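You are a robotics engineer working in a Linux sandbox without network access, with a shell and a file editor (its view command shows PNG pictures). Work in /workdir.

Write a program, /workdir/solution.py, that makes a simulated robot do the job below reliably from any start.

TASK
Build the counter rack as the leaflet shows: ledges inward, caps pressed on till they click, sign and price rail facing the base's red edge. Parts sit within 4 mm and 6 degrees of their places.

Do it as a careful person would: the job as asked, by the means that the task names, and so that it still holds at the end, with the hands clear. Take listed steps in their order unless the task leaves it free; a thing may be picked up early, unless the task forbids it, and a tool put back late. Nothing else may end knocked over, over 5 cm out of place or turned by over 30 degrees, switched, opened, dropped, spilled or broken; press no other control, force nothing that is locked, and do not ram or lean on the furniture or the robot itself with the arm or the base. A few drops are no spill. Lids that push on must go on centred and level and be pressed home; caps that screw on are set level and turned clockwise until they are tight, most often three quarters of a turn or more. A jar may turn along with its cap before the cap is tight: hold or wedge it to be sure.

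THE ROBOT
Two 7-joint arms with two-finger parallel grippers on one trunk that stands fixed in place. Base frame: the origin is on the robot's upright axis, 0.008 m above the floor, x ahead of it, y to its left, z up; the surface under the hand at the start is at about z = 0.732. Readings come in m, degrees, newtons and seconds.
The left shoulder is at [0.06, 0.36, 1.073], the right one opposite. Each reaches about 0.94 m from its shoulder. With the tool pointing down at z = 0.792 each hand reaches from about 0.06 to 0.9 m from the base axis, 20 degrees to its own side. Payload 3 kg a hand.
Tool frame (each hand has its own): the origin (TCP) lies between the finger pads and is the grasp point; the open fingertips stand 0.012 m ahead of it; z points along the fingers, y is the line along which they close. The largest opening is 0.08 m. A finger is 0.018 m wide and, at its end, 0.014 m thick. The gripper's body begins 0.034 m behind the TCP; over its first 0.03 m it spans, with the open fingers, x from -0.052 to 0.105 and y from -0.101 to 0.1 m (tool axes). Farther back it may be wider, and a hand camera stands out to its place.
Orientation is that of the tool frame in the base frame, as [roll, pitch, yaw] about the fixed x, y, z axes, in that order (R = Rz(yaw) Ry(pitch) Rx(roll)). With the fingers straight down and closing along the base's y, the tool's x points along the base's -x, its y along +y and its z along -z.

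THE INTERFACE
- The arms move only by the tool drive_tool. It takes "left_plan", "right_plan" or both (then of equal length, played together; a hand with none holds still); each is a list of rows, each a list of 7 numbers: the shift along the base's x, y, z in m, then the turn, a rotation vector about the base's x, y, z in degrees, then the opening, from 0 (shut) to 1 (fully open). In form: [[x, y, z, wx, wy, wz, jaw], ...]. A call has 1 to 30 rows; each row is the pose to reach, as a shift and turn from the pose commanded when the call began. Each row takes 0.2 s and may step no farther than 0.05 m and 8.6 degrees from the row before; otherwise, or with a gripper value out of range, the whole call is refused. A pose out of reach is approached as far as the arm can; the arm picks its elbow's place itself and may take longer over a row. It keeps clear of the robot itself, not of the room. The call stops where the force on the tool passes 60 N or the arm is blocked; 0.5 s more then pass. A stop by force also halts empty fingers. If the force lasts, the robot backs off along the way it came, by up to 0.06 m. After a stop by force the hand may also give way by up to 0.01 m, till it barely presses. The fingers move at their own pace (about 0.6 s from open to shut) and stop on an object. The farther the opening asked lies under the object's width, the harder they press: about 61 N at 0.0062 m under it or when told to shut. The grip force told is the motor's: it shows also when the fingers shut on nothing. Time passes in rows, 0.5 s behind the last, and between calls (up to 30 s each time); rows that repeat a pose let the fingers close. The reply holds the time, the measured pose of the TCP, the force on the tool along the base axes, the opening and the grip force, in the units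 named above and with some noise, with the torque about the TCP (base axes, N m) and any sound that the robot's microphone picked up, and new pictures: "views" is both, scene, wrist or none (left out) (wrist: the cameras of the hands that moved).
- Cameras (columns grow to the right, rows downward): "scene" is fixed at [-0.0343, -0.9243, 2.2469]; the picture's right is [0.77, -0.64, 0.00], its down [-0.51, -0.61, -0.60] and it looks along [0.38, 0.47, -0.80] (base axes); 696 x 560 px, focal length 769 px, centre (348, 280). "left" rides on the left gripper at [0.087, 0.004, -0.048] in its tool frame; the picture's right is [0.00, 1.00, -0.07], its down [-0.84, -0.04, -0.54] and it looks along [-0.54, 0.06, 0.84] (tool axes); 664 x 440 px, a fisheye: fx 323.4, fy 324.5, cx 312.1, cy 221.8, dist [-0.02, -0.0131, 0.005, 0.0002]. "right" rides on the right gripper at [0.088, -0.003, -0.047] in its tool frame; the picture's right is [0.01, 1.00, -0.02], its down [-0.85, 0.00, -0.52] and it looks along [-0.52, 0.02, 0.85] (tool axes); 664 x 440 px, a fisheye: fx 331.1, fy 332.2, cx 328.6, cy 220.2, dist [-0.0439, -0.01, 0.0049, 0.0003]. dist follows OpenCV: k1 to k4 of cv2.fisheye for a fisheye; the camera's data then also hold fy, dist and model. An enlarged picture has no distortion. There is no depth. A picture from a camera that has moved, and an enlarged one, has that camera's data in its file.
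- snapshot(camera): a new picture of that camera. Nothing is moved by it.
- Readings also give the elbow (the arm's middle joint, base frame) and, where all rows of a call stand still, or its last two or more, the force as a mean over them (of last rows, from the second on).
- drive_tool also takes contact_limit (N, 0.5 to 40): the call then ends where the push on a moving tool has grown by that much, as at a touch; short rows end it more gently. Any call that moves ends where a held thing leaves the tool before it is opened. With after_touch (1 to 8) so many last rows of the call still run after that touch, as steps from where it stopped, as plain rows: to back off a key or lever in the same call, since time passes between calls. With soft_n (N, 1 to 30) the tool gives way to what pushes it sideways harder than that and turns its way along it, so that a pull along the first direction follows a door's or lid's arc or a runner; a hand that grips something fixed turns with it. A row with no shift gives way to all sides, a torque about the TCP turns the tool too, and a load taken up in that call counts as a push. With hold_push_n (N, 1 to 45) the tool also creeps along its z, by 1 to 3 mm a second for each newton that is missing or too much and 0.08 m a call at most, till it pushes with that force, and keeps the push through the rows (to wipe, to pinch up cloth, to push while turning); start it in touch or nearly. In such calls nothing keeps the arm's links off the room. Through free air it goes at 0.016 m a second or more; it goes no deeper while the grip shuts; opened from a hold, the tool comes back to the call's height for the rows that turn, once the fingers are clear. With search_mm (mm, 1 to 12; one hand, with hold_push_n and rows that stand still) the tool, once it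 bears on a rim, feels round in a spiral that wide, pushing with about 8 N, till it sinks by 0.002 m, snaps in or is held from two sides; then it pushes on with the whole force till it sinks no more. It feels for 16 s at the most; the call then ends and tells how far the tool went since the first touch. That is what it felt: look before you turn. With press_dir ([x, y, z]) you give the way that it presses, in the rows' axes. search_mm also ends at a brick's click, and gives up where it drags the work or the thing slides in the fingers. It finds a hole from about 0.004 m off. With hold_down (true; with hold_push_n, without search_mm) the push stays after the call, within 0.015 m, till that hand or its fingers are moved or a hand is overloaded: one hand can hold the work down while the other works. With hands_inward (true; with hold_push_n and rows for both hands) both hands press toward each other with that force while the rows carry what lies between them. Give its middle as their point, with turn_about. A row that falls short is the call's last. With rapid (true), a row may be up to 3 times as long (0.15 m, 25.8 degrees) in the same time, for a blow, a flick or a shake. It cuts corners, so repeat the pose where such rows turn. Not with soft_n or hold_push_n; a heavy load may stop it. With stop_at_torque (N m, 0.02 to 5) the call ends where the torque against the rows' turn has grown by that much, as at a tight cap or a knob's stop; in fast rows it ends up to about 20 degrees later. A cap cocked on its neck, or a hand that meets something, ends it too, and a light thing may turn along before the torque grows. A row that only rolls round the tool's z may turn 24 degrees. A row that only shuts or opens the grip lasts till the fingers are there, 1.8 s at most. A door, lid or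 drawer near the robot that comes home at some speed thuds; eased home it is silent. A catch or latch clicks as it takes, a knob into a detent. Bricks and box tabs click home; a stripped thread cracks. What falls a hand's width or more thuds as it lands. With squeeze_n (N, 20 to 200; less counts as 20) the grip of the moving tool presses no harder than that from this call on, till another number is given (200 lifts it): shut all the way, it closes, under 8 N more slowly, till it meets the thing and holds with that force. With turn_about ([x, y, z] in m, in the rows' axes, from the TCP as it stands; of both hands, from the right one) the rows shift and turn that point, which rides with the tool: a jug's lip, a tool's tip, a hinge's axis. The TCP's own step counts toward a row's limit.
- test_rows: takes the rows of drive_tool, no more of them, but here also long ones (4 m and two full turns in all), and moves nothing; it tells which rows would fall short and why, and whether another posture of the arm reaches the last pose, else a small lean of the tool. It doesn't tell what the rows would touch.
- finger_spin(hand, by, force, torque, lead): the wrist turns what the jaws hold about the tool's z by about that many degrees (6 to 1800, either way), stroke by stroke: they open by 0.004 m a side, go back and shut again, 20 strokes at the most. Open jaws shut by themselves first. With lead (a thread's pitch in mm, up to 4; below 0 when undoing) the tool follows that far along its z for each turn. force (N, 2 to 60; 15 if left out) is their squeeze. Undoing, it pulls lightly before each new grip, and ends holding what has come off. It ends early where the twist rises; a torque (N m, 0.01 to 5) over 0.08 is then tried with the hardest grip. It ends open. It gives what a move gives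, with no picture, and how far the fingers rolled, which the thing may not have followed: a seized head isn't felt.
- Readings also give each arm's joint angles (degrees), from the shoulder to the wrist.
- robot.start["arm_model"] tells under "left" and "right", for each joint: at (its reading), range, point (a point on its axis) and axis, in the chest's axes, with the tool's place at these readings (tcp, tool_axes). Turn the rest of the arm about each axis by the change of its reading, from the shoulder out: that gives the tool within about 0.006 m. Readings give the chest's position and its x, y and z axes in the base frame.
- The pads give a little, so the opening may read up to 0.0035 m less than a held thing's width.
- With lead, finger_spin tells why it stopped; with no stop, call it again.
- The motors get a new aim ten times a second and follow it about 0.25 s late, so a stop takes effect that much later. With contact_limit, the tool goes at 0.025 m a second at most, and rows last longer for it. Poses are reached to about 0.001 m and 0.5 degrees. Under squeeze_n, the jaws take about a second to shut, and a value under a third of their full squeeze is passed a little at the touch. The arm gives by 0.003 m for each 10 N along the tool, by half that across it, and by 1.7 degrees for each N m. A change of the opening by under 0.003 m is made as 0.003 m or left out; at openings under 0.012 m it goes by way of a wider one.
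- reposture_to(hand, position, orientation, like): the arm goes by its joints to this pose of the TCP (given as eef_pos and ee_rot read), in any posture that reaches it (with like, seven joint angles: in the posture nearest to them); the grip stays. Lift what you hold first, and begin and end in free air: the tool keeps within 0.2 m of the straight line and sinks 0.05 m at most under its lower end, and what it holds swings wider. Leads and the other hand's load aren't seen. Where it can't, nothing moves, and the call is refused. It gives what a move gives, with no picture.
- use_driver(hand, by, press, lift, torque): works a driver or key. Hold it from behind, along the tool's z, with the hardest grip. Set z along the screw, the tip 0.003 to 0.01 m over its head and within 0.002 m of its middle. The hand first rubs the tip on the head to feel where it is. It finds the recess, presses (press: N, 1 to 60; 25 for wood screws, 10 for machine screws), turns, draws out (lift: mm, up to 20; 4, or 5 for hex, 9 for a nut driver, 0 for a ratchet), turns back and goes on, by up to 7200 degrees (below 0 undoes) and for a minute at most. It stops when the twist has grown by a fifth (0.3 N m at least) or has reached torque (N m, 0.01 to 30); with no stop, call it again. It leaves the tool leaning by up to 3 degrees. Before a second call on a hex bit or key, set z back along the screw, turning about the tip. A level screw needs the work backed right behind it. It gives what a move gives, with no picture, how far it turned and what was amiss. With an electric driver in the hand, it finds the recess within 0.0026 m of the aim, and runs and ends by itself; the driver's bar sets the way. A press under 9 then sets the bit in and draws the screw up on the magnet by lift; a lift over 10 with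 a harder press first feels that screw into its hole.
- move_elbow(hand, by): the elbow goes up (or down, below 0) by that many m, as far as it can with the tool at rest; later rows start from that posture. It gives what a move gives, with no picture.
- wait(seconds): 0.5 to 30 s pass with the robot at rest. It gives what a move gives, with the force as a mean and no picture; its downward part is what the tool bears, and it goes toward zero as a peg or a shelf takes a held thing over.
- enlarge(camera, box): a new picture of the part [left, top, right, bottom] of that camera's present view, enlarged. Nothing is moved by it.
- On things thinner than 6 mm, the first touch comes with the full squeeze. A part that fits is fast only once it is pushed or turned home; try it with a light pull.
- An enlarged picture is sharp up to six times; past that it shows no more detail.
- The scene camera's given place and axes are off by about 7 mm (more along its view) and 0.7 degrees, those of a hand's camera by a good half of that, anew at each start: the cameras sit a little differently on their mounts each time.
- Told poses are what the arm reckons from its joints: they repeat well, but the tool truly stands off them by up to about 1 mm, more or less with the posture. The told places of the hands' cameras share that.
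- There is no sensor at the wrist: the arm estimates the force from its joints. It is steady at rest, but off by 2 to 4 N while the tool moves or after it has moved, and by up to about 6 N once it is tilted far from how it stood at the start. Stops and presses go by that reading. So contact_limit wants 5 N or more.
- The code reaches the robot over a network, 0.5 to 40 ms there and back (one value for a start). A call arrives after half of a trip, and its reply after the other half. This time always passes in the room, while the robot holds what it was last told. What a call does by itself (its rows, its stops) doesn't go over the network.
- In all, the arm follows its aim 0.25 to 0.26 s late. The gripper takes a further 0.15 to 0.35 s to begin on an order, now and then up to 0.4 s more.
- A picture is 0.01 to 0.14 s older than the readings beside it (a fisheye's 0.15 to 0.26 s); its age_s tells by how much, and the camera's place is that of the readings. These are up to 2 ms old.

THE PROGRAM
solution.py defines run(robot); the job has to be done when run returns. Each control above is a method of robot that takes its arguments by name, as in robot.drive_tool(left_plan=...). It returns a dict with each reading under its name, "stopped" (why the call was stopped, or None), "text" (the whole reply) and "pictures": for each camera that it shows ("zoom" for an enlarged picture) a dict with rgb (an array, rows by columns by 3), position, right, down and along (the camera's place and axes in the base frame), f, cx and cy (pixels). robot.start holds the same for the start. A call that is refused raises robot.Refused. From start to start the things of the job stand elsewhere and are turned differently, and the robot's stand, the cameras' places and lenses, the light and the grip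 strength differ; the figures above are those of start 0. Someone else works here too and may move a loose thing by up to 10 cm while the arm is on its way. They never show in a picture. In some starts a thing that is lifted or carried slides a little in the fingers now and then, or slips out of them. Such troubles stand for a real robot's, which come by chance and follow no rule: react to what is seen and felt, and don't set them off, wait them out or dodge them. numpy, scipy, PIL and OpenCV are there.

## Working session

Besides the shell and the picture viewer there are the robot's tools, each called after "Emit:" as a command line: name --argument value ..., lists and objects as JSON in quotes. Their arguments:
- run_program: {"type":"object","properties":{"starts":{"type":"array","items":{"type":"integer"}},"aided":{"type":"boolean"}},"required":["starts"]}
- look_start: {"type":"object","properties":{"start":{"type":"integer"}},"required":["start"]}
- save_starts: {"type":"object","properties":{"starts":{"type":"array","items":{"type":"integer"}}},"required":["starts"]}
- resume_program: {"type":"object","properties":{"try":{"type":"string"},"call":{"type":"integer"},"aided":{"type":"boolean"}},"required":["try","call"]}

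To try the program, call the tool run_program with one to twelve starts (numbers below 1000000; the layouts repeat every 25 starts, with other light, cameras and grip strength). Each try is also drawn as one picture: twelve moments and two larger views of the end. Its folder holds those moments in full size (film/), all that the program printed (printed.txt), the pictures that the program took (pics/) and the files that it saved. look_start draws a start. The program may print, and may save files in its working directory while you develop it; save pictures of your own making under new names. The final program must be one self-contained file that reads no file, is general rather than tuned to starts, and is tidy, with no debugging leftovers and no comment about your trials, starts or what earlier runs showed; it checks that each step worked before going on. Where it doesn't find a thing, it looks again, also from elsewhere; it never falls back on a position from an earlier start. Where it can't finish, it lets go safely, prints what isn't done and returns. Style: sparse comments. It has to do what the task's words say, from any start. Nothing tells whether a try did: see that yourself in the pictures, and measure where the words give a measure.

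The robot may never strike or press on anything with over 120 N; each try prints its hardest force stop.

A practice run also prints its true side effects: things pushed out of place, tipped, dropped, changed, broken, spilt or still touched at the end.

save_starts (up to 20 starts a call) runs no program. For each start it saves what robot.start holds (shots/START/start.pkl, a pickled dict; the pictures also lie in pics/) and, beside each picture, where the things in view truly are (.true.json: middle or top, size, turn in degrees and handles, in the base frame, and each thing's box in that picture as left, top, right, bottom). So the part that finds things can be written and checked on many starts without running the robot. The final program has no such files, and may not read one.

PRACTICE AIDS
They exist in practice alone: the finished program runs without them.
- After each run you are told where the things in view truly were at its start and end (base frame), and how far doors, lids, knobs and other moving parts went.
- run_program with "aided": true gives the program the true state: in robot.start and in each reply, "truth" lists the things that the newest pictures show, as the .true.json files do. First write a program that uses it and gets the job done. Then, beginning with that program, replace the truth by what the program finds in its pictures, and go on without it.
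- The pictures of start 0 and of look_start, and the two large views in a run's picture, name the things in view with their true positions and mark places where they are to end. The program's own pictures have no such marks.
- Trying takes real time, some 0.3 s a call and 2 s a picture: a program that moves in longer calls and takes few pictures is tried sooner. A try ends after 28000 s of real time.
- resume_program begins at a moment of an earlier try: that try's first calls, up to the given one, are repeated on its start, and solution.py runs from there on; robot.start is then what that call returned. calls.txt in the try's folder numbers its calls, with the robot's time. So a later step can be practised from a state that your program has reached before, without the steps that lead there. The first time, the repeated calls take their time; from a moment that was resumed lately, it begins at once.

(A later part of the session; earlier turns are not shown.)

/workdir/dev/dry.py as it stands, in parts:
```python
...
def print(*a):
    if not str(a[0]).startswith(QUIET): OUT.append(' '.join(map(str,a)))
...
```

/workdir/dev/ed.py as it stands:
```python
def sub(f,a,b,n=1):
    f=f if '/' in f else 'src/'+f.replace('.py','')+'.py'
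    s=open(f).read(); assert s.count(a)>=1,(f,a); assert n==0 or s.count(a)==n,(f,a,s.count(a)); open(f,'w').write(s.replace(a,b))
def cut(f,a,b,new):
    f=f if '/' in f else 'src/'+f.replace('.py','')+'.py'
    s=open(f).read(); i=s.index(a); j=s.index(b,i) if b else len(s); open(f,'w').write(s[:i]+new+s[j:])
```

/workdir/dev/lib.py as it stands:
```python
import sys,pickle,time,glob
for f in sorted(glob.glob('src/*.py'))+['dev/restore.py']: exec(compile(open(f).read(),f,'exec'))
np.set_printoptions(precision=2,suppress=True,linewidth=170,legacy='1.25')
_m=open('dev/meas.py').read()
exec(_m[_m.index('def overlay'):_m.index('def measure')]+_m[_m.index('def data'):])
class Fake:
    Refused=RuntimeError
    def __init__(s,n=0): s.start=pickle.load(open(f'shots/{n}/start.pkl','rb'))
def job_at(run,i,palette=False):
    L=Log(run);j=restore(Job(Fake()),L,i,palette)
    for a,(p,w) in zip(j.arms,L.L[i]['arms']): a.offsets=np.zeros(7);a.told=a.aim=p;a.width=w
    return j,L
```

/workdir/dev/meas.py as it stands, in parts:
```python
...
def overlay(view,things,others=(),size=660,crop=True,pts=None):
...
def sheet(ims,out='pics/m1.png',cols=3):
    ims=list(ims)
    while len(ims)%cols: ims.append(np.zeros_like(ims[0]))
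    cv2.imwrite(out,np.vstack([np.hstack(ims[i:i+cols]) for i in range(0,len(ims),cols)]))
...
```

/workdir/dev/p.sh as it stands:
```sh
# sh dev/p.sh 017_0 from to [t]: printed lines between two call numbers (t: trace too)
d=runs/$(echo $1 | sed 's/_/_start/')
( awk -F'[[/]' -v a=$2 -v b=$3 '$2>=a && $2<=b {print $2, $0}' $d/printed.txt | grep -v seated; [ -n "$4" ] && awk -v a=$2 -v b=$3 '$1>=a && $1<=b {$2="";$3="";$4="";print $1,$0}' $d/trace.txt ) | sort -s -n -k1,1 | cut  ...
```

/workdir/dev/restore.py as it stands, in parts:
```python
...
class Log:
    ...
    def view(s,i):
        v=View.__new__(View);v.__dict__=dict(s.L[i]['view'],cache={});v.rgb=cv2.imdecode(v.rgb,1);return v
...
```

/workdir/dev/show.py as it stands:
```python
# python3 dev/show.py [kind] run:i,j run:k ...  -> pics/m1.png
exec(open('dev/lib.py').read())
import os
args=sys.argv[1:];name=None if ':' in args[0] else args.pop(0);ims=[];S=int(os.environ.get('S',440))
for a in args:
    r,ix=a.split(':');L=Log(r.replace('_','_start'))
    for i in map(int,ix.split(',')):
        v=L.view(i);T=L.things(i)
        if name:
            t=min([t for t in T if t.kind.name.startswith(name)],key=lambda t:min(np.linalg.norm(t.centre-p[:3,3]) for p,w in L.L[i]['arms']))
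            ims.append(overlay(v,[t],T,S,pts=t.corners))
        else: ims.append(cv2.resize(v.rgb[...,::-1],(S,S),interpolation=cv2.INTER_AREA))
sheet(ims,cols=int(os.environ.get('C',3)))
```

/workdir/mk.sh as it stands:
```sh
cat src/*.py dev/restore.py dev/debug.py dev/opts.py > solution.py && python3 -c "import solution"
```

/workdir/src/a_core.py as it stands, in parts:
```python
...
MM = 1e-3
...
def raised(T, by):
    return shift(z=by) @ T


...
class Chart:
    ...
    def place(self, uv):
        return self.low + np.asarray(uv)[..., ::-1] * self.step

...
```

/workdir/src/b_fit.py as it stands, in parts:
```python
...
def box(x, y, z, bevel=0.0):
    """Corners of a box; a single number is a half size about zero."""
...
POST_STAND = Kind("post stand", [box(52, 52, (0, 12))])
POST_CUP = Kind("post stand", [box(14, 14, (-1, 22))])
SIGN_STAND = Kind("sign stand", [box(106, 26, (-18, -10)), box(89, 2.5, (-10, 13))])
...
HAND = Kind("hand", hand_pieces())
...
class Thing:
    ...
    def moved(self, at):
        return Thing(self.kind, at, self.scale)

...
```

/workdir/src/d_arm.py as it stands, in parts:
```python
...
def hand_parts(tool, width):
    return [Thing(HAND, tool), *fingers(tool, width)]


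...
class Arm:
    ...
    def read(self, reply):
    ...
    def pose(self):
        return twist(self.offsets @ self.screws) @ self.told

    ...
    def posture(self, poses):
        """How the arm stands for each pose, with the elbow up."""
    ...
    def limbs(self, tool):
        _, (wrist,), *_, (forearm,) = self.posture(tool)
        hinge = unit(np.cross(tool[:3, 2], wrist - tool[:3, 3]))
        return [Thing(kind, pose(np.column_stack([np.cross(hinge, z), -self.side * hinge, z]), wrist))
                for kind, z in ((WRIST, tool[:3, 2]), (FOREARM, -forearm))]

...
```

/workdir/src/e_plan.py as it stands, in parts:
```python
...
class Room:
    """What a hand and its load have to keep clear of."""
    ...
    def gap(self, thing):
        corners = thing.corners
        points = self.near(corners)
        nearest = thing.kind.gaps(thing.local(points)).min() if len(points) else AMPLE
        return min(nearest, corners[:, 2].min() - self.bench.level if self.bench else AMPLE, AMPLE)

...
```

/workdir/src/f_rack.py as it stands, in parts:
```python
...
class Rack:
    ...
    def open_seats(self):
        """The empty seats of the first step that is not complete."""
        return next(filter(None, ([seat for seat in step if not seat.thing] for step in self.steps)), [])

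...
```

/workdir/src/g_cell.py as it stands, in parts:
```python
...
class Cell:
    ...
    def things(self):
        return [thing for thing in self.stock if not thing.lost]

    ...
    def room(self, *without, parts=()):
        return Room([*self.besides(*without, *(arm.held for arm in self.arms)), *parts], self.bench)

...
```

```bash
cd /workdir && export OMP_NUM_THREADS=1; sh dev/p.sh 041_302 395 412; sh dev/p.sh 041_302 445 800 | grep -v "track\|confirm" | cut -c1-150; cat > dev/t307.py <<'E'
exec(open('dev/lib.py').read())
for i in (75,79,81):
    j,L=job_at('041_302',i);a=next(a for a in j.arms if a.held);room=j.room();seat=j.rack.open_seats()[0]
    d=seat.place()[:3,1]
    print(i,a.hand,[(k,round(room.gap(Thing(HAND,pose(at=d*k*MM)@a.pose))*1e3,1),round(room.gap(a.held.moved(pose(at=d*k*MM)@a.pose@a.grip))*1e3,1)) for k in (15,20,24,28,32,35)])
E
python3 dev/t307.py
```

```text
[397/73]    confirm short beam 0.91 [-0.24  0.25] 0.02
[400/73]    width 4.1 4.8
[401/73] mount lower right beam right
[406/75]    track 0.76 0.89 [0.06 0.06] 0.12 0.0
[406/75]    grip 0.96 [0.96 0.91] [ 0.3  -0.03  0.  ] [ 0.02 -0.05 -0.01]
[412/75]    leg 0 [ 0.1  -0.32  0.02] [ 0.03 -0.11  0.27] [-1.9 -0.8 -1.5]
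[445/83] Setback: the lower right beam does not go in
[465/87]    rack 0.75 [-0.79  4.53] 0.81
[465/87] mount lower left beam right
[475/89]    grip 0.92 [0.88 0.94] [-1.11  0.46  0.84] [-0.13  1.73  0.16]
[479/89]    leg 0 [-0.19  0.78 -0.04] [ 0.48  0.04 -0.07] [-1.2 -0.3  1. ]
[482/91]    grip 0.83 [0.82 0.81] [-0.29 -0.1   0.24] [0.05 0.06 0.04]
[485/91]    leg 1 [ 0.23 -0.39  0.8 ] [ 0.04 -0.2   0.  ] [ 0.4  0.7 -0.8]
[490/93]    leg 2 [ 0.23 -0.15  0.4 ] [ 0.04 -0.2   0.05] [0.1 0.9 0.4]
[495/95]    costs [[3.8], [2.0], [2.0]]
[495/95] take short beam right [ 0.74 -0.48  0.75] 0 [30.84  0.   27.89] [ 0.26 -0.   -0.97]
[505/96]    width 3.8 4.8
[506/96] mount lower right beam right
[512/98]    grip 0.92 [0.87 0.95] [-0.24 -0.32  0.22] [-0.03  0.02 -0.02]
[515/98]    leg 0 [ 0.19  0.12 -0.04] [ 0.11  0.02 -0.07] [ 0.5 -0.9 -0.2]
[518/100]    grip 0.93 [0.91 0.91] [-0.1   0.05 -0.15] [-0.15  0.14 -0.09]
[520/100]    leg 1 [ 0.23 -0.09  0.1 ] [-0.05 -0.12  0.05] [ 0.6 -1.2 -2.3]
[525/102]    leg 2 [0.16 0.43 0.5 ] [-0.05 -0.12  0.1 ] [-2.1 -1.3  0.5]
[530/104]    costs [[1.4, 1.4], [1.4, 1.4], [2.0, 1.5], [1.4, 1.4]]
[530/104] take long beam right [ 0.69 -0.41  0.75] 0 [19.55  0.   24.31] [ 0.5  -0.   -0.87]
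[538/105]    width 4.1 4.8
[539/105] mount lower front beam right
[547/107]    grip 0.94 [0.94 0.91] [-0.34  0.12  0.7 ] [0.01 0.1  0.02]
[551/107]    leg 0 [ 0.52 -0.31  0.18] [ 0.02  0.29 -0.23] [-1.   0.7 -0.1]
[554/109]    grip 0.88 [0.92 0.81] [ 0.23 -0.3   0.11] [-0.04 -0.08 -0.1 ]
[559/109]    leg 1 [ 0.48  0.42 -0.54] [-0.07 -0.13 -0.04] [-0.6 -1.1 -0.7]
[564/111]    leg 2 [ 0.55  0.33 -0.15] [ 0.02 -0.13  0.04] [ 1.2 -0.2  0.8]
[569/113]    costs [[1.4], [2.0], [1.4]]
[569/113] take long beam right [ 0.7  -0.32  0.75] 0 [19.55  0.   24.31] [ 0.5  -0.   -0.87]
[579/114]    width 4.1 4.8
[580/114] mount lower rear beam right
[586/116]    grip 0.89 [0.91 0.84] [-0.07 -0.22  0.11] [ 0.06 -0.17 -0.01]
[589/116]    leg 0 [-0.01 -0.64 -0.13] [ 0.04 -0.24 -0.02] [ 0.7 -0.1 -1.6]
[592/118]    grip 0.94 [0.91 0.93] [ 0.13  0.14 -0.13] [-0.07 -0.08 -0.02]
[597/118]    leg 1 [ 0.42 -0.03 -0.23] [ 0.05 -0.16 -0.03] [ 1.1 -1.8 -0.1]
[605/120]    leg 2 [ 0.33 -0.49  0.14] [-0.03  0.04 -0.06] [ 0.8 -0.4  2.8]
[610/122]    costs [[0.0], [0.0]]
[610/122] take board left [0.65 0.27 0.74] 0 [ 0.    0.   28.13] [ 0.  0. -1.]
[622/123]    width 11.6 11.5
[623/123] mount lower board left
[632/125]    grip 0.86 [0.89 0.8 ] [ 0.1  -0.17 -0.25] [0.02 0.43 0.06]
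[635/125]    leg 0 [-0.12  0.06 -0.65] [-0.21 -0.07 -0.09] [ 1.8 -0.2  0.5]
[638/127]    grip 0.85 [0.91 0.76] [-0.28  0.16  0.12] [ 0.   -0.14  0.03]
[640/127]    leg 1 [-0.64  0.08 -0.17] [-0.34 -0.06 -0.06] [-1.5 -1.5  1.1]
[643/129]    grip 0.84 [0.92 0.72] [ 0.15 -0.14 -0.27] [-0.02  0.1  -0.06]
[645/129]    leg 2 [-0.04  0.39  0.08] [-0.24 -0.08 -0.03] [1.8 1.2 0.4]
[648/131]    grip 0.83 [0.88 0.73] [0.18 0.03 0.5 ] [ 0.03 -0.42  0.01]
[651/131]    leg 3 [ 0.17 -0.37 -0.53] [ 0.05  0.05 -0.07] [ 1.  -0.7  1.5]
[656/133]    costs [[0.5, 0.5], [0.0, 0.0]]
[656/133] take short beam right [ 0.8  -0.28  0.75] 0 [ 0.    0.   20.44] [ 0.  0. -1.]
[672/134] Setback: the fingers missed a short beam
[687/138]    hunt short beam 0.91 0.36 [ 0.8  -0.28  0.75] 0 low 0.2
[696/141]    hunt short beam 0.92 0.57 [ 0.8  -0.28  0.75] 0 low -0.2
[713/145]    rack 0.75 [0.14 0.08] 0.03
[713/145]    costs [[0.5, 0.5], [0.1, 0.1]]
[713/145] take short beam right [ 0.8  -0.28  0.75] 0 [ 0.    0.   20.44] [ 0.  0. -1.]
[724/146] Setback: the fingers missed a short beam
[741/150]    hunt short beam 0.88 0.44 [ 0.8  -0.28  0.75] 2 low 0.0
[750/153]    hunt short beam 0.87 0.56 [ 0.8  -0.28  0.75] 0 low -0.3
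[765/157]    rack 0.81 [-0.04  0.03] 0.01
[765/157]    costs [[0.5, 0.5], [0.2, 0.2]]
[765/157] take short beam right [ 0.8  -0.28  0.75] 0 [-15.36   0.    20.44] [ 0.  0. -1.]
[776/158]    width 4.1 4.8
[777/158] mount upper left beam right
[788/160]    grip 0.84 [0.85 0.78] [-0.15  0.09  0.35] [-0.   -0.01 -0.05]
[793/160]    leg 0 [-0.16 -0.08 -0.09] [-0.06  0.02  0.19] [-0.6 -0.3 -1.4]
[796/162]    grip 0.86 [0.86 0.83] [-0.29 -0.11 -0.15] [0.04 0.17 0.02]
[798/162]    leg 1 [-0.07  0.28  0.05] [-0.1   0.1   0.21] [ 0.8 -1.8  0.7]
75 right [(15, 5.9, 9.3), (20, 5.9, 4.2), (24, 5.9, 1.1), (28, 5.9, 0.7), (32, 5.9, 0.7), (35, 6.0, 1.5)]
79 right [(15, 25.0, 25.0), (20, 25.0, 25.0), (24, 25.0, 25.0), (28, 25.0, 25.0), (32, 25.0, 25.0), (35, 25.0, 25.0)]
81 right [(15, 5.5, 6.1), (20, 5.6, 1.0), (24, 5.6, -1.0), (28, 5.7, -0.9), (32, 5.8, 0.7), (35, 5.8, -0.9)]
```

```bash
cd /workdir && awk '($1>=657 && $1<=673) || ($1>=714 && $1<=725) || ($1>=766 && $1<=777)' runs/041_start302/trace.txt | cut -c1-330; for r in runs/04[01]_*; do echo $r $(grep -c Setback $r/printed.txt); grep Setback $r/printed.txt | cut -c1-100; done
```

```text
657 drive_tool 950.5 drive_arms left [0.5599, 0.1829, 1.0161] [0.3, -0.1, -0.6] 0.0194 
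658 drive_tool 952.6 drive_arms left [0.4692, 0.367, 1.0577] [0.4, -0.5, 0.7] 0.0194 
659 move_elbow 953.7 follow left [0.4695, 0.3665, 1.058] [-1.0, -1.4, 0.6] 0.0194 left hand out of reach, approached as far as the arm can: row 1
660 drive_tool 955.9 drive_arms left [0.3798, 0.5507, 1.0994] [-0.6, -2.5, 0.4] 0.0194 
661 move_elbow 957.1 follow left [0.3798, 0.5501, 1.0999] [0.6, -1.4, 2.2] 0.0194 left hand out of reach, approached as far as the arm can: row 1
662 drive_tool 959.3 drive_arms right [0.5553, -0.2482, 1.0429] [-1.7, 0.0, -1.0] 0.0799 
663 drive_tool 961.5 drive_arms right [0.6788, -0.264, 0.9207] [0.2, -2.5, 0.1] 0.0799 
664 drive_tool 963.6 drive_arms right [0.803, -0.2799, 0.7968] [-1.4, -1.8, 1.1] 0.0799 
665 wait 964.6 glance right [0.8029, -0.2801, 0.797] [-1.3, -1.7, 1.0] 0.0799 
667 drive_tool 966.6 drive_arms right [0.8028, -0.28, 0.7828] [-0.3, -1.4, 3.3] 0.0178 
668 drive_tool 967.3 drive_arms right [0.8029, -0.28, 0.7829] [1.2, -0.5, 4.9] 0.0178 
669 drive_tool 968.1 drive_arms right [0.8029, -0.2799, 0.7828] [0.5, 0.1, 5.7] 0.0178 
670 drive_tool 968.8 drive_arms right [0.8028, -0.2801, 0.7827] [-0.3, 0.5, 7.4] 0.0178 
671 drive_tool 969.8 drive_arms right [0.8027, -0.281, 0.7828] [-0.3, -0.8, 0.0] 0.0181 stopped in row 3 (right hand): the force on the tool changed by as much as was asked; the commanded pose now lies on the row's line, as far along as the tool got
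672 drive_tool 971.2 drive_arms right [0.8005, -0.2813, 0.7961] [-0.2, -0.5, -0.9] 0.0178 
673 drive_tool 973.0 drive_arms right [0.7708, -0.294, 0.9178] [0.7, -1.2, 0.1] 0.0178 
714 drive_tool 1049.1 drive_arms right [0.7421, -0.1243, 0.9694] [-0.8, -1.1, -1.0] 0.0797 
715 drive_tool 1051.2 drive_arms right [0.8019, -0.2802, 0.9171] [-0.8, 1.0, 0.4] 0.0797 
716 drive_tool 1053.0 drive_arms right [0.8022, -0.2803, 0.7969] [1.0, -0.8, 1.4] 0.0797 
717 wait 1054.0 glance right [0.8023, -0.2803, 0.7973] [1.0, -0.6, 1.4] 0.0797 
719 drive_tool 1055.4 drive_arms right [0.8029, -0.2801, 0.7831] [1.8, -1.1, 2.9] 0.0178 
720 drive_tool 1056.2 drive_arms right [0.803, -0.2802, 0.783] [1.1, 0.2, 5.5] 0.0178 
721 drive_tool 1056.9 drive_arms right [0.8032, -0.2801, 0.783] [3.0, -0.2, 6.5] 0.0178 
722 drive_tool 1057.8 drive_arms right [0.803, -0.2803, 0.783] [1.3, 0.5, 8.5] 0.0178 
723 drive_tool 1058.8 drive_arms right [0.8024, -0.2806, 0.783] [1.0, -1.5, 1.2] 0.0178 stopped in row 2 (right hand): the force on the tool changed by as much as was asked; the commanded pose now lies on the row's line, as far along as the tool got
724 drive_tool 1060.1 drive_arms right [0.801, -0.2811, 0.7958] [1.4, -1.8, -1.2] 0.0178 
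725 drive_tool 1062.1 drive_arms right [0.8329, -0.2769, 0.9188] [-0.9, -0.2, -1.0] 0.0178 
766 drive_tool 1138.4 drive_arms right [0.7333, -0.1259, 0.9487] [-1.1, -0.7, 2.0] 0.0799 
767 drive_tool 1142.3 drive_arms right [0.7862, -0.2853, 0.8763] [0.3, -2.7, 1.0] 0.0799 
768 move_elbow 1143.4 follow right [0.7862, -0.2849, 0.8761] [0.2, -2.1, 0.7] 0.0799 right hand out of reach, approached as far as the arm can: row 1
769 drive_tool 1144.9 drive_arms right [0.7865, -0.285, 0.7967] [-1.5, -1.5, 1.1] 0.0799 
770 wait 1145.9 glance right [0.7864, -0.2851, 0.796] [-1.8, -1.6, 0.5] 0.0799 
772 drive_tool 1147.4 drive_arms right [0.7864, -0.2848, 0.7802] [0.1, -1.2, -0.5] 0.0181 
773 drive_tool 1148.1 drive_arms right [0.7865, -0.2848, 0.7805] [-0.1, -1.1, -0.6] 0.0181 
774 drive_tool 1148.9 drive_arms right [0.787, -0.2846, 0.7806] [-0.3, -0.9, -0.7] 0.0181 
775 drive_tool 1150.4 drive_arms right [0.7873, -0.2847, 0.7565] [0.0, 0.1, -1.5] 0.0181 
776 drive_tool 1151.5 drive_arms right [0.7873, -0.2847, 0.7566] [0.2, -0.1, -1.4] 0.0041 
777 drive_tool 1153.5 drive_arms right [0.787, -0.2851, 0.7916] [2.1, -1.0, -1.4] 0.0041 
runs/040_start19 2
[150/32] Setback: a base is not where it was
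[952/196] Setback: a price rail stands otherwise than it seemed
runs/040_start20 5
[198/38] Setback: a base is not where it was
[477/98] Setback: a long beam slipped out of the fingers
[550/117] Setback: a long beam stands otherwise than it seemed
[804/168] Setback: a long beam is not where it was
[1167/239] Setback: a price rail stands otherwise than it seemed
runs/040_start21 1
[908/186] Setback: a price rail stands otherwise than it seemed
runs/040_start214 2
[679/134] Setback: a long beam is not where it was
[1043/202] Setback: a price rail stands otherwise than it seemed
runs/040_start22 1
[618/123] Setback: a short beam stands otherwise than it seemed
runs/040_start23 3
[377/76] Setback: a short beam slipped out of the fingers
[985/192] Setback: a sign slipped out of the fingers
[1024/203] Setback: the left arm has no clear way
runs/040_start24 3
[298/63] Setback: the lower right beam has shifted in the fingers
[671/145] Setback: a board slipped out of the fingers
[944/201] Setback: a price rail is not where it was
runs/041_start300 3
[257/46] Setback: a post slipped out of the fingers
[942/190] Setback: a price rail is not where it was
[1024/209] Setback: a price rail is not where it was
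runs/041_start301 0
runs/041_start302 3
[445/83] Setback: the lower right beam does not go in
[672/134] Setback: the fingers missed a short beam
[724/146] Setback: the fingers missed a short beam
runs/041_start303 1
[859/172] Setback: a cap slipped out of the fingers
runs/041_start304 1
[955/190] Setback: a price rail stands otherwise than it seemed
runs/041_start305 0
runs/041_start306 7
[105/26] Setback: a long beam slipped out of the fingers
[495/95] Setback: the lower right beam has shifted in the fingers
[566/111] Setback: a long beam is not where it was
[803/155] Setback: a short beam slipped out of the fingers
[950/188] Setback: a long beam slipped out of the fingers
[1056/210] Setback: a board slipped out of the fingers
[1294/257] Setback: a sign slipped out of the fingers
```

```bash
cd /workdir && export OMP_NUM_THREADS=1; python3 dev/show.py 041_302:133,134,135,136,137,145,157,138,139; cat > dev/t307.py <<'E'
exec(open('dev/lib.py').read())
for i in (133,145,157):
    j,L=job_at('041_302',i);a=j.arms[1];T=raised(a.pose,-.014)
    print(i,T[:3,3],T[:3,0],a.posture(T))
    for t in j.things:
        g=[Room([t]).gap(p) for p in hand_parts(T,.018)+a.limbs(T)]
        if min(g)<.0249: print('  ',t.kind.name,t.centre,np.array(g)*1e3)
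E
python3 dev/t307.py
```

```text
133 [ 0.8  -0.28  0.78] [-0.96 -0.27 -0.01] Posture(elbow=array([[ 0.37, -0.33,  1.17]]), wrist=array([[ 0.71, -0.29,  0.99]]), spare_reach=array([0.06]), roll=array([0.07]), bend=array([49.14]), spin=array([-9.38]), forearm=array([[ 0.76,  0.08, -0.65]]))
   post stand [ 0.86 -0.35  0.74] [25.   25.   22.86 25.   25.  ]
   post stand [ 0.83 -0.32  0.76] [25.   25.   10.19 25.   25.  ]
   short beam [ 0.83 -0.23  0.75] [25.   21.49 25.   25.   25.  ]
   short beam [ 0.8  -0.28  0.75] [25.   11.92 11.92 25.   25.  ]
145 [ 0.8  -0.28  0.78] [0.96 0.26 0.  ] Posture(elbow=array([[ 0.37, -0.33,  1.17]]), wrist=array([[ 0.71, -0.29,  0.99]]), spare_reach=array([0.06]), roll=array([0.06]), bend=array([50.11]), spin=array([-189.09]), forearm=array([[ 0.76,  0.08, -0.64]]))
   post stand [ 0.86 -0.35  0.74] [25.   23.28 25.   25.   25.  ]
   post stand [ 0.83 -0.32  0.76] [25.   10.17 25.   25.   25.  ]
   short beam [ 0.83 -0.23  0.75] [25.   25.   21.81 25.   25.  ]
   short beam [ 0.8  -0.28  0.75] [25.   12.39 12.39 25.   25.  ]
157 [ 0.79 -0.28  0.78] [-0.97 -0.26 -0.  ] Posture(elbow=array([[ 0.36, -0.33,  1.19]]), wrist=array([[ 0.7 , -0.29,  0.99]]), spare_reach=array([0.07]), roll=array([0.33]), bend=array([46.98]), spin=array([-8.91]), forearm=array([[ 0.73,  0.08, -0.68]]))
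   post stand [ 0.86 -0.35  0.74] [25.   25.   22.02 25.   25.  ]
   post stand [ 0.83 -0.32  0.76] [25.   25.    9.58 25.   25.  ]
   short beam [ 0.83 -0.23  0.75] [25.   24.09 25.   25.   25.  ]
   short beam [ 0.8  -0.28  0.75] [25.   11.01 11.02 25.   25.  ]
```

View /workdir/pics/m1.png

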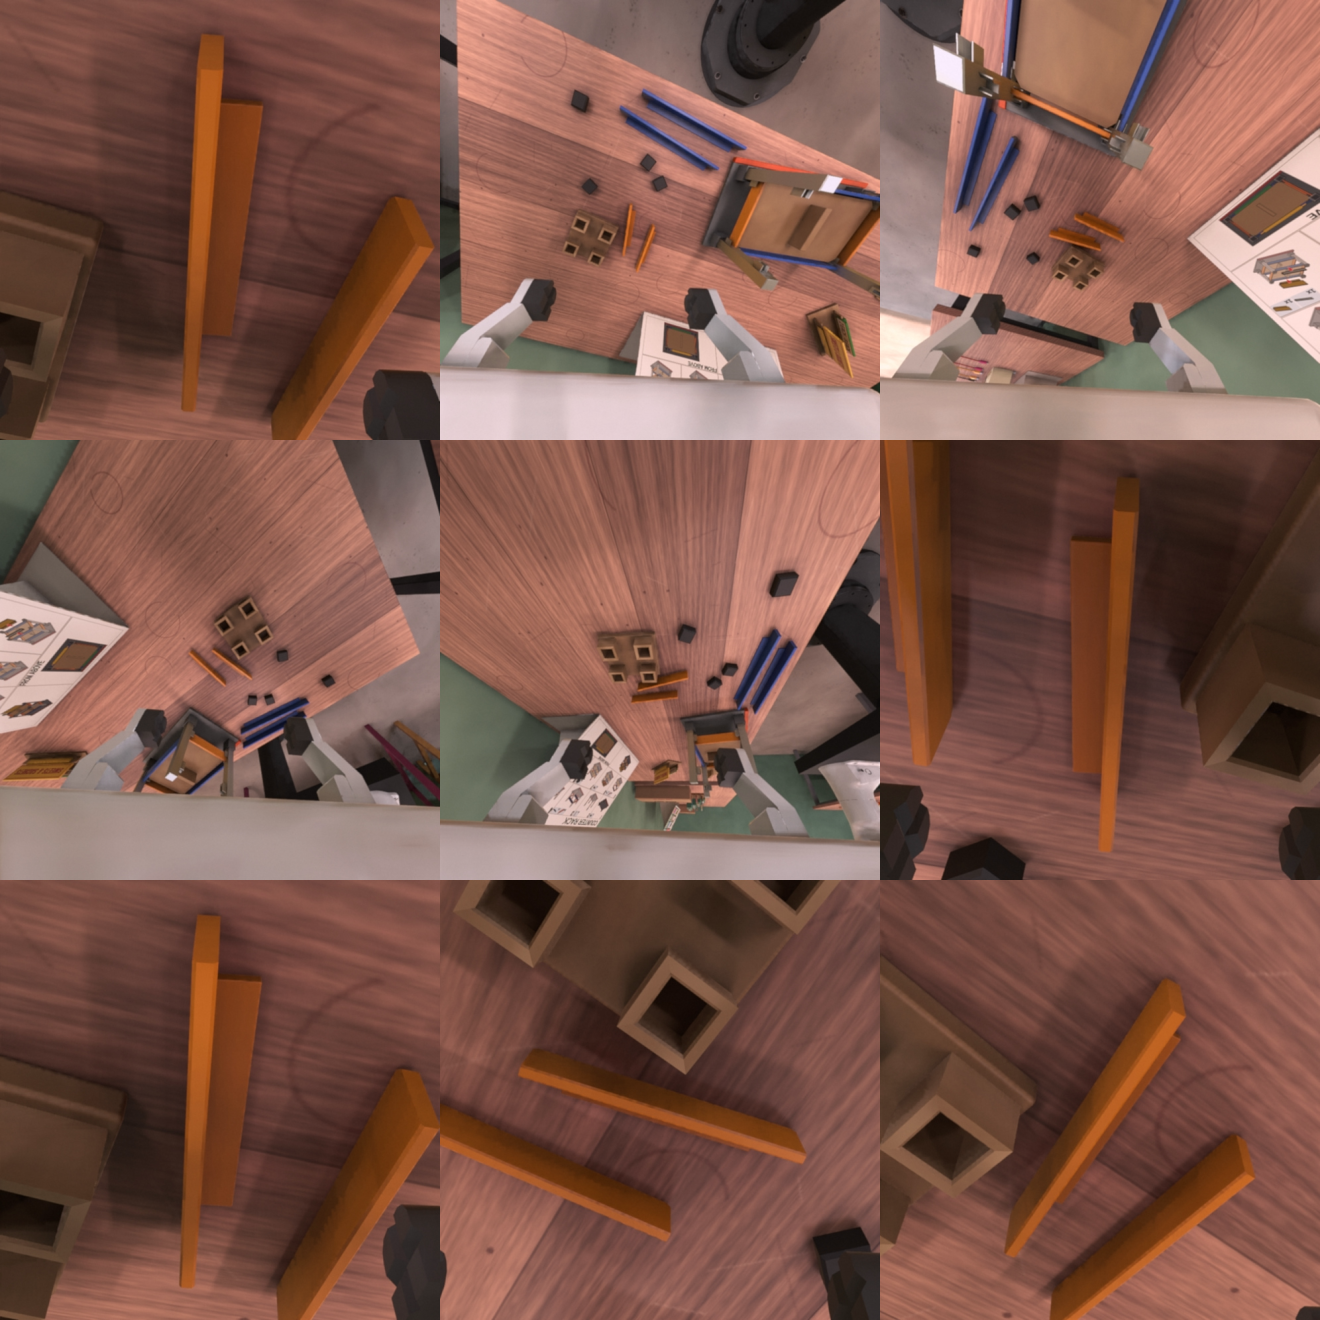

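```bash
cd /workdir && export OMP_NUM_THREADS=1; cat > dev/t307.py <<'E'
exec(open('dev/lib.py').read())
ims=[]
for run,I in (('041_302',(20,21,138,139,140,149)),('041_303',(20,21)),('041_305',(20,))):
  L=Log(run)
  for i in I:
    T=L.things(max(i,22));S=[t for t in T if t.kind.name=='post stand'];ims.append(overlay(L.view(i),S,T,440,pts=np.concatenate([s.corners for s in S])))
sheet(ims)
E
python3 dev/t307.py; grep "take post\|set down" runs/041_start302/printed.txt; grep "confirm post" runs/041_start302/printed.txt
```

```text
[91/23] set down long beam [ 0.69 -0.32] 0
[112/26] set down long beam [ 0.69 -0.41] 0
[133/29] set down short beam [ 0.74 -0.45] 0
[156/32] set down short beam [ 0.74 -0.48] 0
[178/35] set down cap [ 0.66 -0.3 ] 0
[198/38] set down cap [ 0.62 -0.44] 0
[251/44] take post right [ 0.82 -0.38  0.83] 0 [  0.     0.   163.53] [ 0.  0. -1.]
[290/51] take post right [ 0.83 -0.32  0.83] 0 [  0.     0.   163.53] [ 0.  0. -1.]
[324/58] take post right [ 0.89 -0.38  0.83] 0 [ -1.81   0.   163.29] [ 0.26 -0.   -0.97]
[358/65] take post right [ 0.89 -0.33  0.83] 0 [  0.     1.81 163.29] [-0.   -0.26 -0.97]
[80/22]    confirm post 0.94 [-0.15 -0.06] 0.23
[80/22]    confirm post 0.92 [-0.05 -0.04] 0.16
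[80/22]    confirm post 0.92 [-0.16 -0.25] 0.45
[80/22]    confirm post 0.92 [-0.14 -0.23] 0.41
[80/22]    confirm post 0.93 [-0.01 -0.  ] 0.03
[80/22]    confirm post 0.92 [-0. -0.] 0.0
[80/22]    confirm post 0.92 [-0. -0.] 0.01
[80/22]    confirm post 0.92 [-0.  0.] 0.0
[257/45]    confirm post 0.97 [0.09 0.46] 0.18
[296/52]    confirm post 0.98 [ 0.06 -0.23] 0.44
[329/59]    confirm post 0.93 [ 0.42 -0.04] 0.24
[362/66]    confirm post 0.87 [-0.55  0.29] 0.23
```

View /workdir/pics/m1.png

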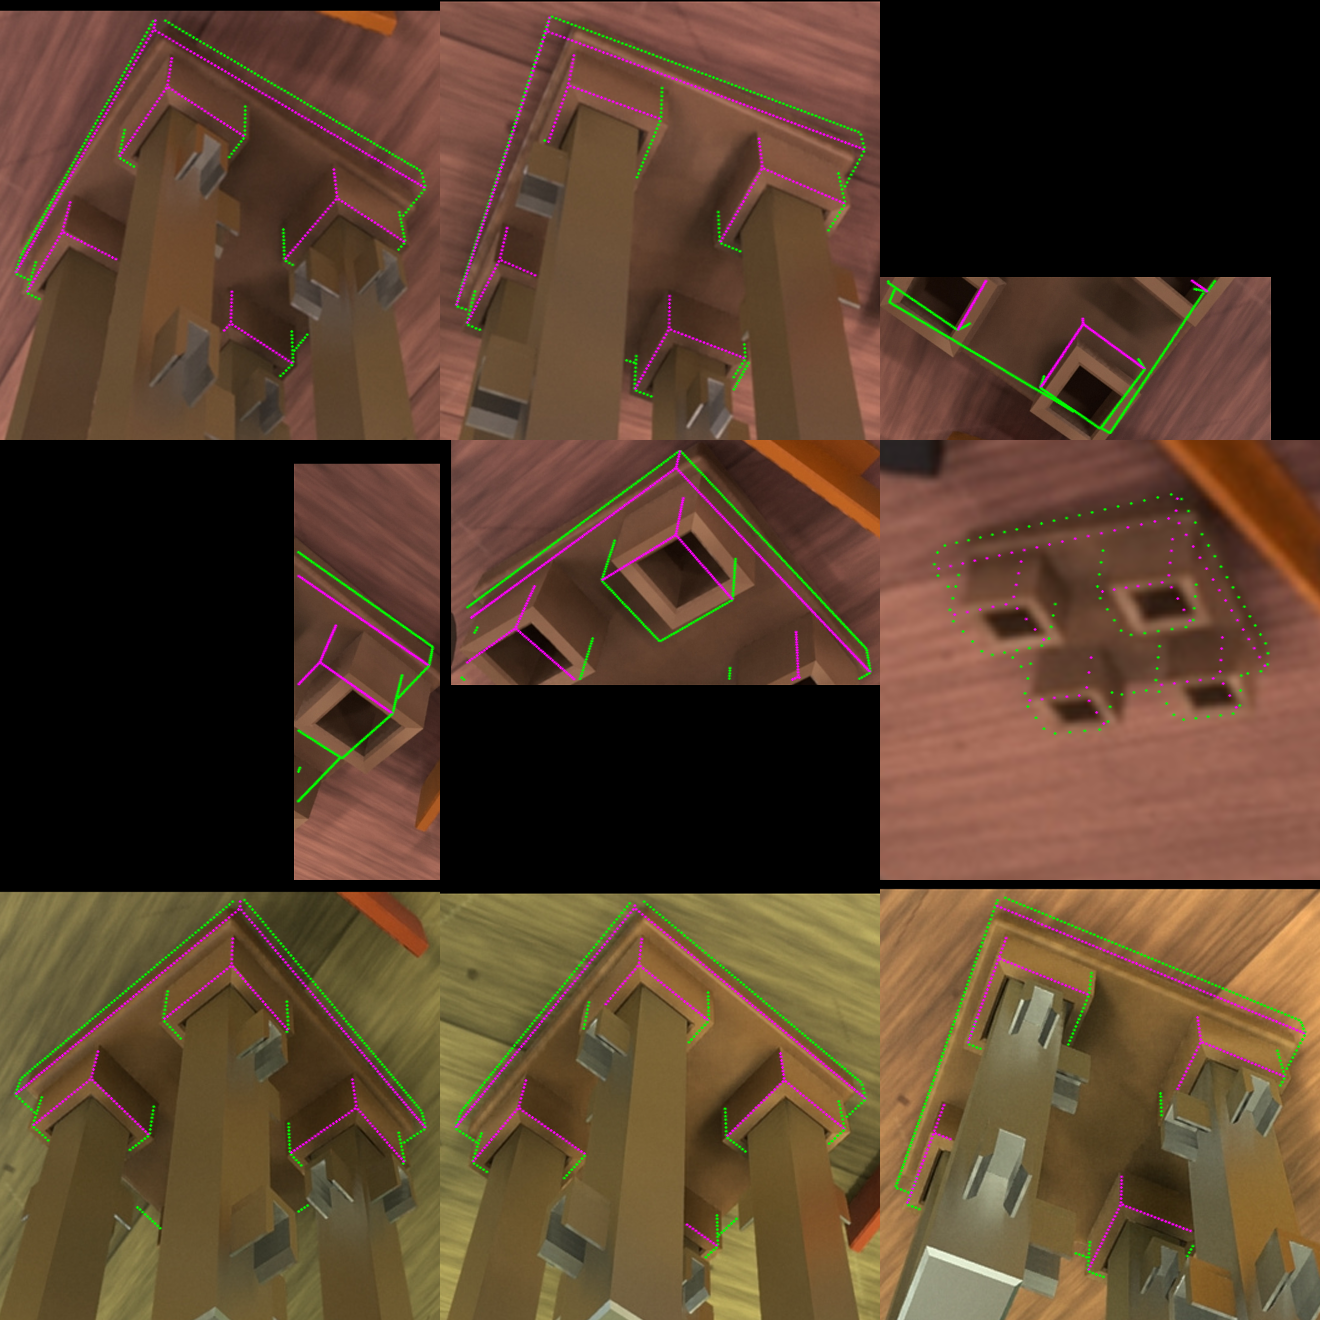

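```bash
cd /workdir && export OMP_NUM_THREADS=1; python3 - <<'E'
exec(open('dev/ed.py').read())
sub('b_fit','box(14, 14, (-1, 22))','box(14, 14, (-1, 25))')
E
cat dev/alldry.sh; cat dev/opts.py; sh mk.sh; timeout 560 sh dev/alldry.sh 2>&1 | tail -30
```

```text
export OMP_NUM_THREADS=1; python3 dev/dry.py 0 26 2 3 4 5 > /tmp/a.txt 2>&1 & python3 dev/dry.py 6 7 8 9 10 11 > /tmp/b.txt 2>&1; wait; cat /tmp/a.txt /tmp/b.txt | sed 's/base \[.*\])\]//' | sed "s,aside [^]]*],," | cut -c1-330
== 0 cpu 46 moves 690   0.3 rake price rail [-35.92   2.37  -0.  ] [0.86 0.23 0.78] [ 0.34 -0.02 -0.94] [-0.94  0.06 -0.34] 0.7 take sign left [0.87 0.23 0.78] 0 [-29.26  -0.97  69.94] [ 0.17  0.14 -0.98] take price rail left [0.82 0.23 0.76] 0 [ 0.   -3.79 30.03] [ 0.    0.07 -1.  ]
== 26 cpu 64 moves 808   0.0 rake price rail [-33.78  12.45   0.  ] [0.9  0.39 0.8 ] [ 0.47 -0.17 -0.87] [-0.81  0.3  -0.5 ] 1.0 take sign left [0.9  0.39 0.79] 0 [-43.47   0.97  68.16] [ 0.34 -0.14 -0.93] take price rail left [0.86 0.4  0.78] 0 [-54.8   -3.23  29.51] [ 0.  0. -1.]
== 2 cpu 49 moves 727   0.0 take sign left [0.88 0.36 0.78] 0 [ 1.2  -0.97 67.33] [-0.17  0.14 -0.98] take price rail left [0.84 0.39 0.77] 0 [ 0.   -4.14 29.02] [ 0.    0.14 -0.99]
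== 3 cpu 45 moves 703   0.1 take sign left [0.87 0.35 0.79] 0 [-13.75   0.97  68.79] [ 0.   -0.14 -0.99] take price rail left [0.83 0.35 0.77] 0 [ 0.   -3.73 29.57] [ 0.    0.07 -1.  ]
== 4 cpu 46 moves 789   0.0 take sign left [0.86 0.34 0.79] 0 [-14.16  -0.97  70.65] [ 0.    0.14 -0.99] take price rail left [0.82 0.34 0.77] 0 [ 0.   -3.34 30.26] [ 0.  0. -1.]
== 5 cpu 42 moves 725   1.2 take sign left [0.85 0.4  0.8 ] 0 [-14.24  -0.49  71.05] [ 0.    0.07 -1.  ] take price rail left [0.8  0.4  0.78] 0 [ 0.   -3.84 30.37] [ 0.    0.07 -1.  ]
== 6 cpu 58 moves 742   0.0 take sign left [0.86 0.34 0.79] 0 [-13.77  -0.49  68.96] [ 0.    0.07 -1.  ] take price rail left [0.81 0.33 0.77] 0 [ 0.   -3.73 29.61] [ 0.    0.07 -1.  ]
== 7 cpu 41 moves 737   0.0 rake price rail [-35.77  -4.09  -0.  ] [0.88 0.29 0.79] [ 0.34  0.04 -0.94] [0.93 0.11 0.34] 0.7 take sign left [0.88 0.28 0.79] 0 [-13.52   1.46  67.68] [ 0.   -0.21 -0.98] take price rail left [0.83 0.29 0.77] 0 [ 0.   -4.16 29.14] [ 0.    0.14 -0.99]
== 8 cpu 47 moves 682   0.0 rake price rail [-35.99  -0.66  -0.  ] [0.87 0.22 0.79] [ 0.34  0.01 -0.94] [0.94 0.02 0.34] 0.7 take sign left [0.87 0.22 0.79] 0 [ 0.    1.46 66.09] [ 0.   -0.21 -0.98] take price rail left [0.83 0.22 0.77] 0 [ 0.   -4.08 28.56] [ 0.    0.14 -0.99]
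== 9 cpu 40 moves 756   0.0 rake price rail [-36.    -0.37  -0.  ] [0.87 0.33 0.79] [ 0.34  0.   -0.94] [-0.94 -0.01 -0.34] 0.7 take sign left [0.88 0.33 0.79] 0 [-14.28   1.46  71.09] [ 0.   -0.21 -0.98] take price rail left [0.83 0.33 0.77] 0 [ 0.   -3.85 30.44] [ 0.    0.07 -1.  ]
== 10 cpu 43 moves 736   0.0 rake price rail [-30.48  19.16   0.  ] [0.91 0.28 0.79] [ 0.54 -0.34 -0.77] [-0.65  0.41 -0.64] 1.3 take sign left [0.91 0.28 0.78] 0 [-29.38   1.46  67.27] [ 0.33 -0.21 -0.92] take price rail left [0.87 0.3  0.77] 0 [-67.6   -3.19  29.21] [ 0.  0. -1.]
== 11 cpu 39 moves 717   0.0 rake price rail [-34.19 -11.28  -0.  ] [0.89 0.22 0.8 ] [ 0.47  0.16 -0.87] [0.82 0.27 0.5 ] 1.0 take sign left [0.9  0.23 0.8 ] 0 [-44.85  -0.97  70.23] [ 0.34  0.14 -0.93] take price rail left [0.85 0.21 0.78] 0 [-14.16  -4.31  30.19] [ 0.    0.14 -0.99]
```

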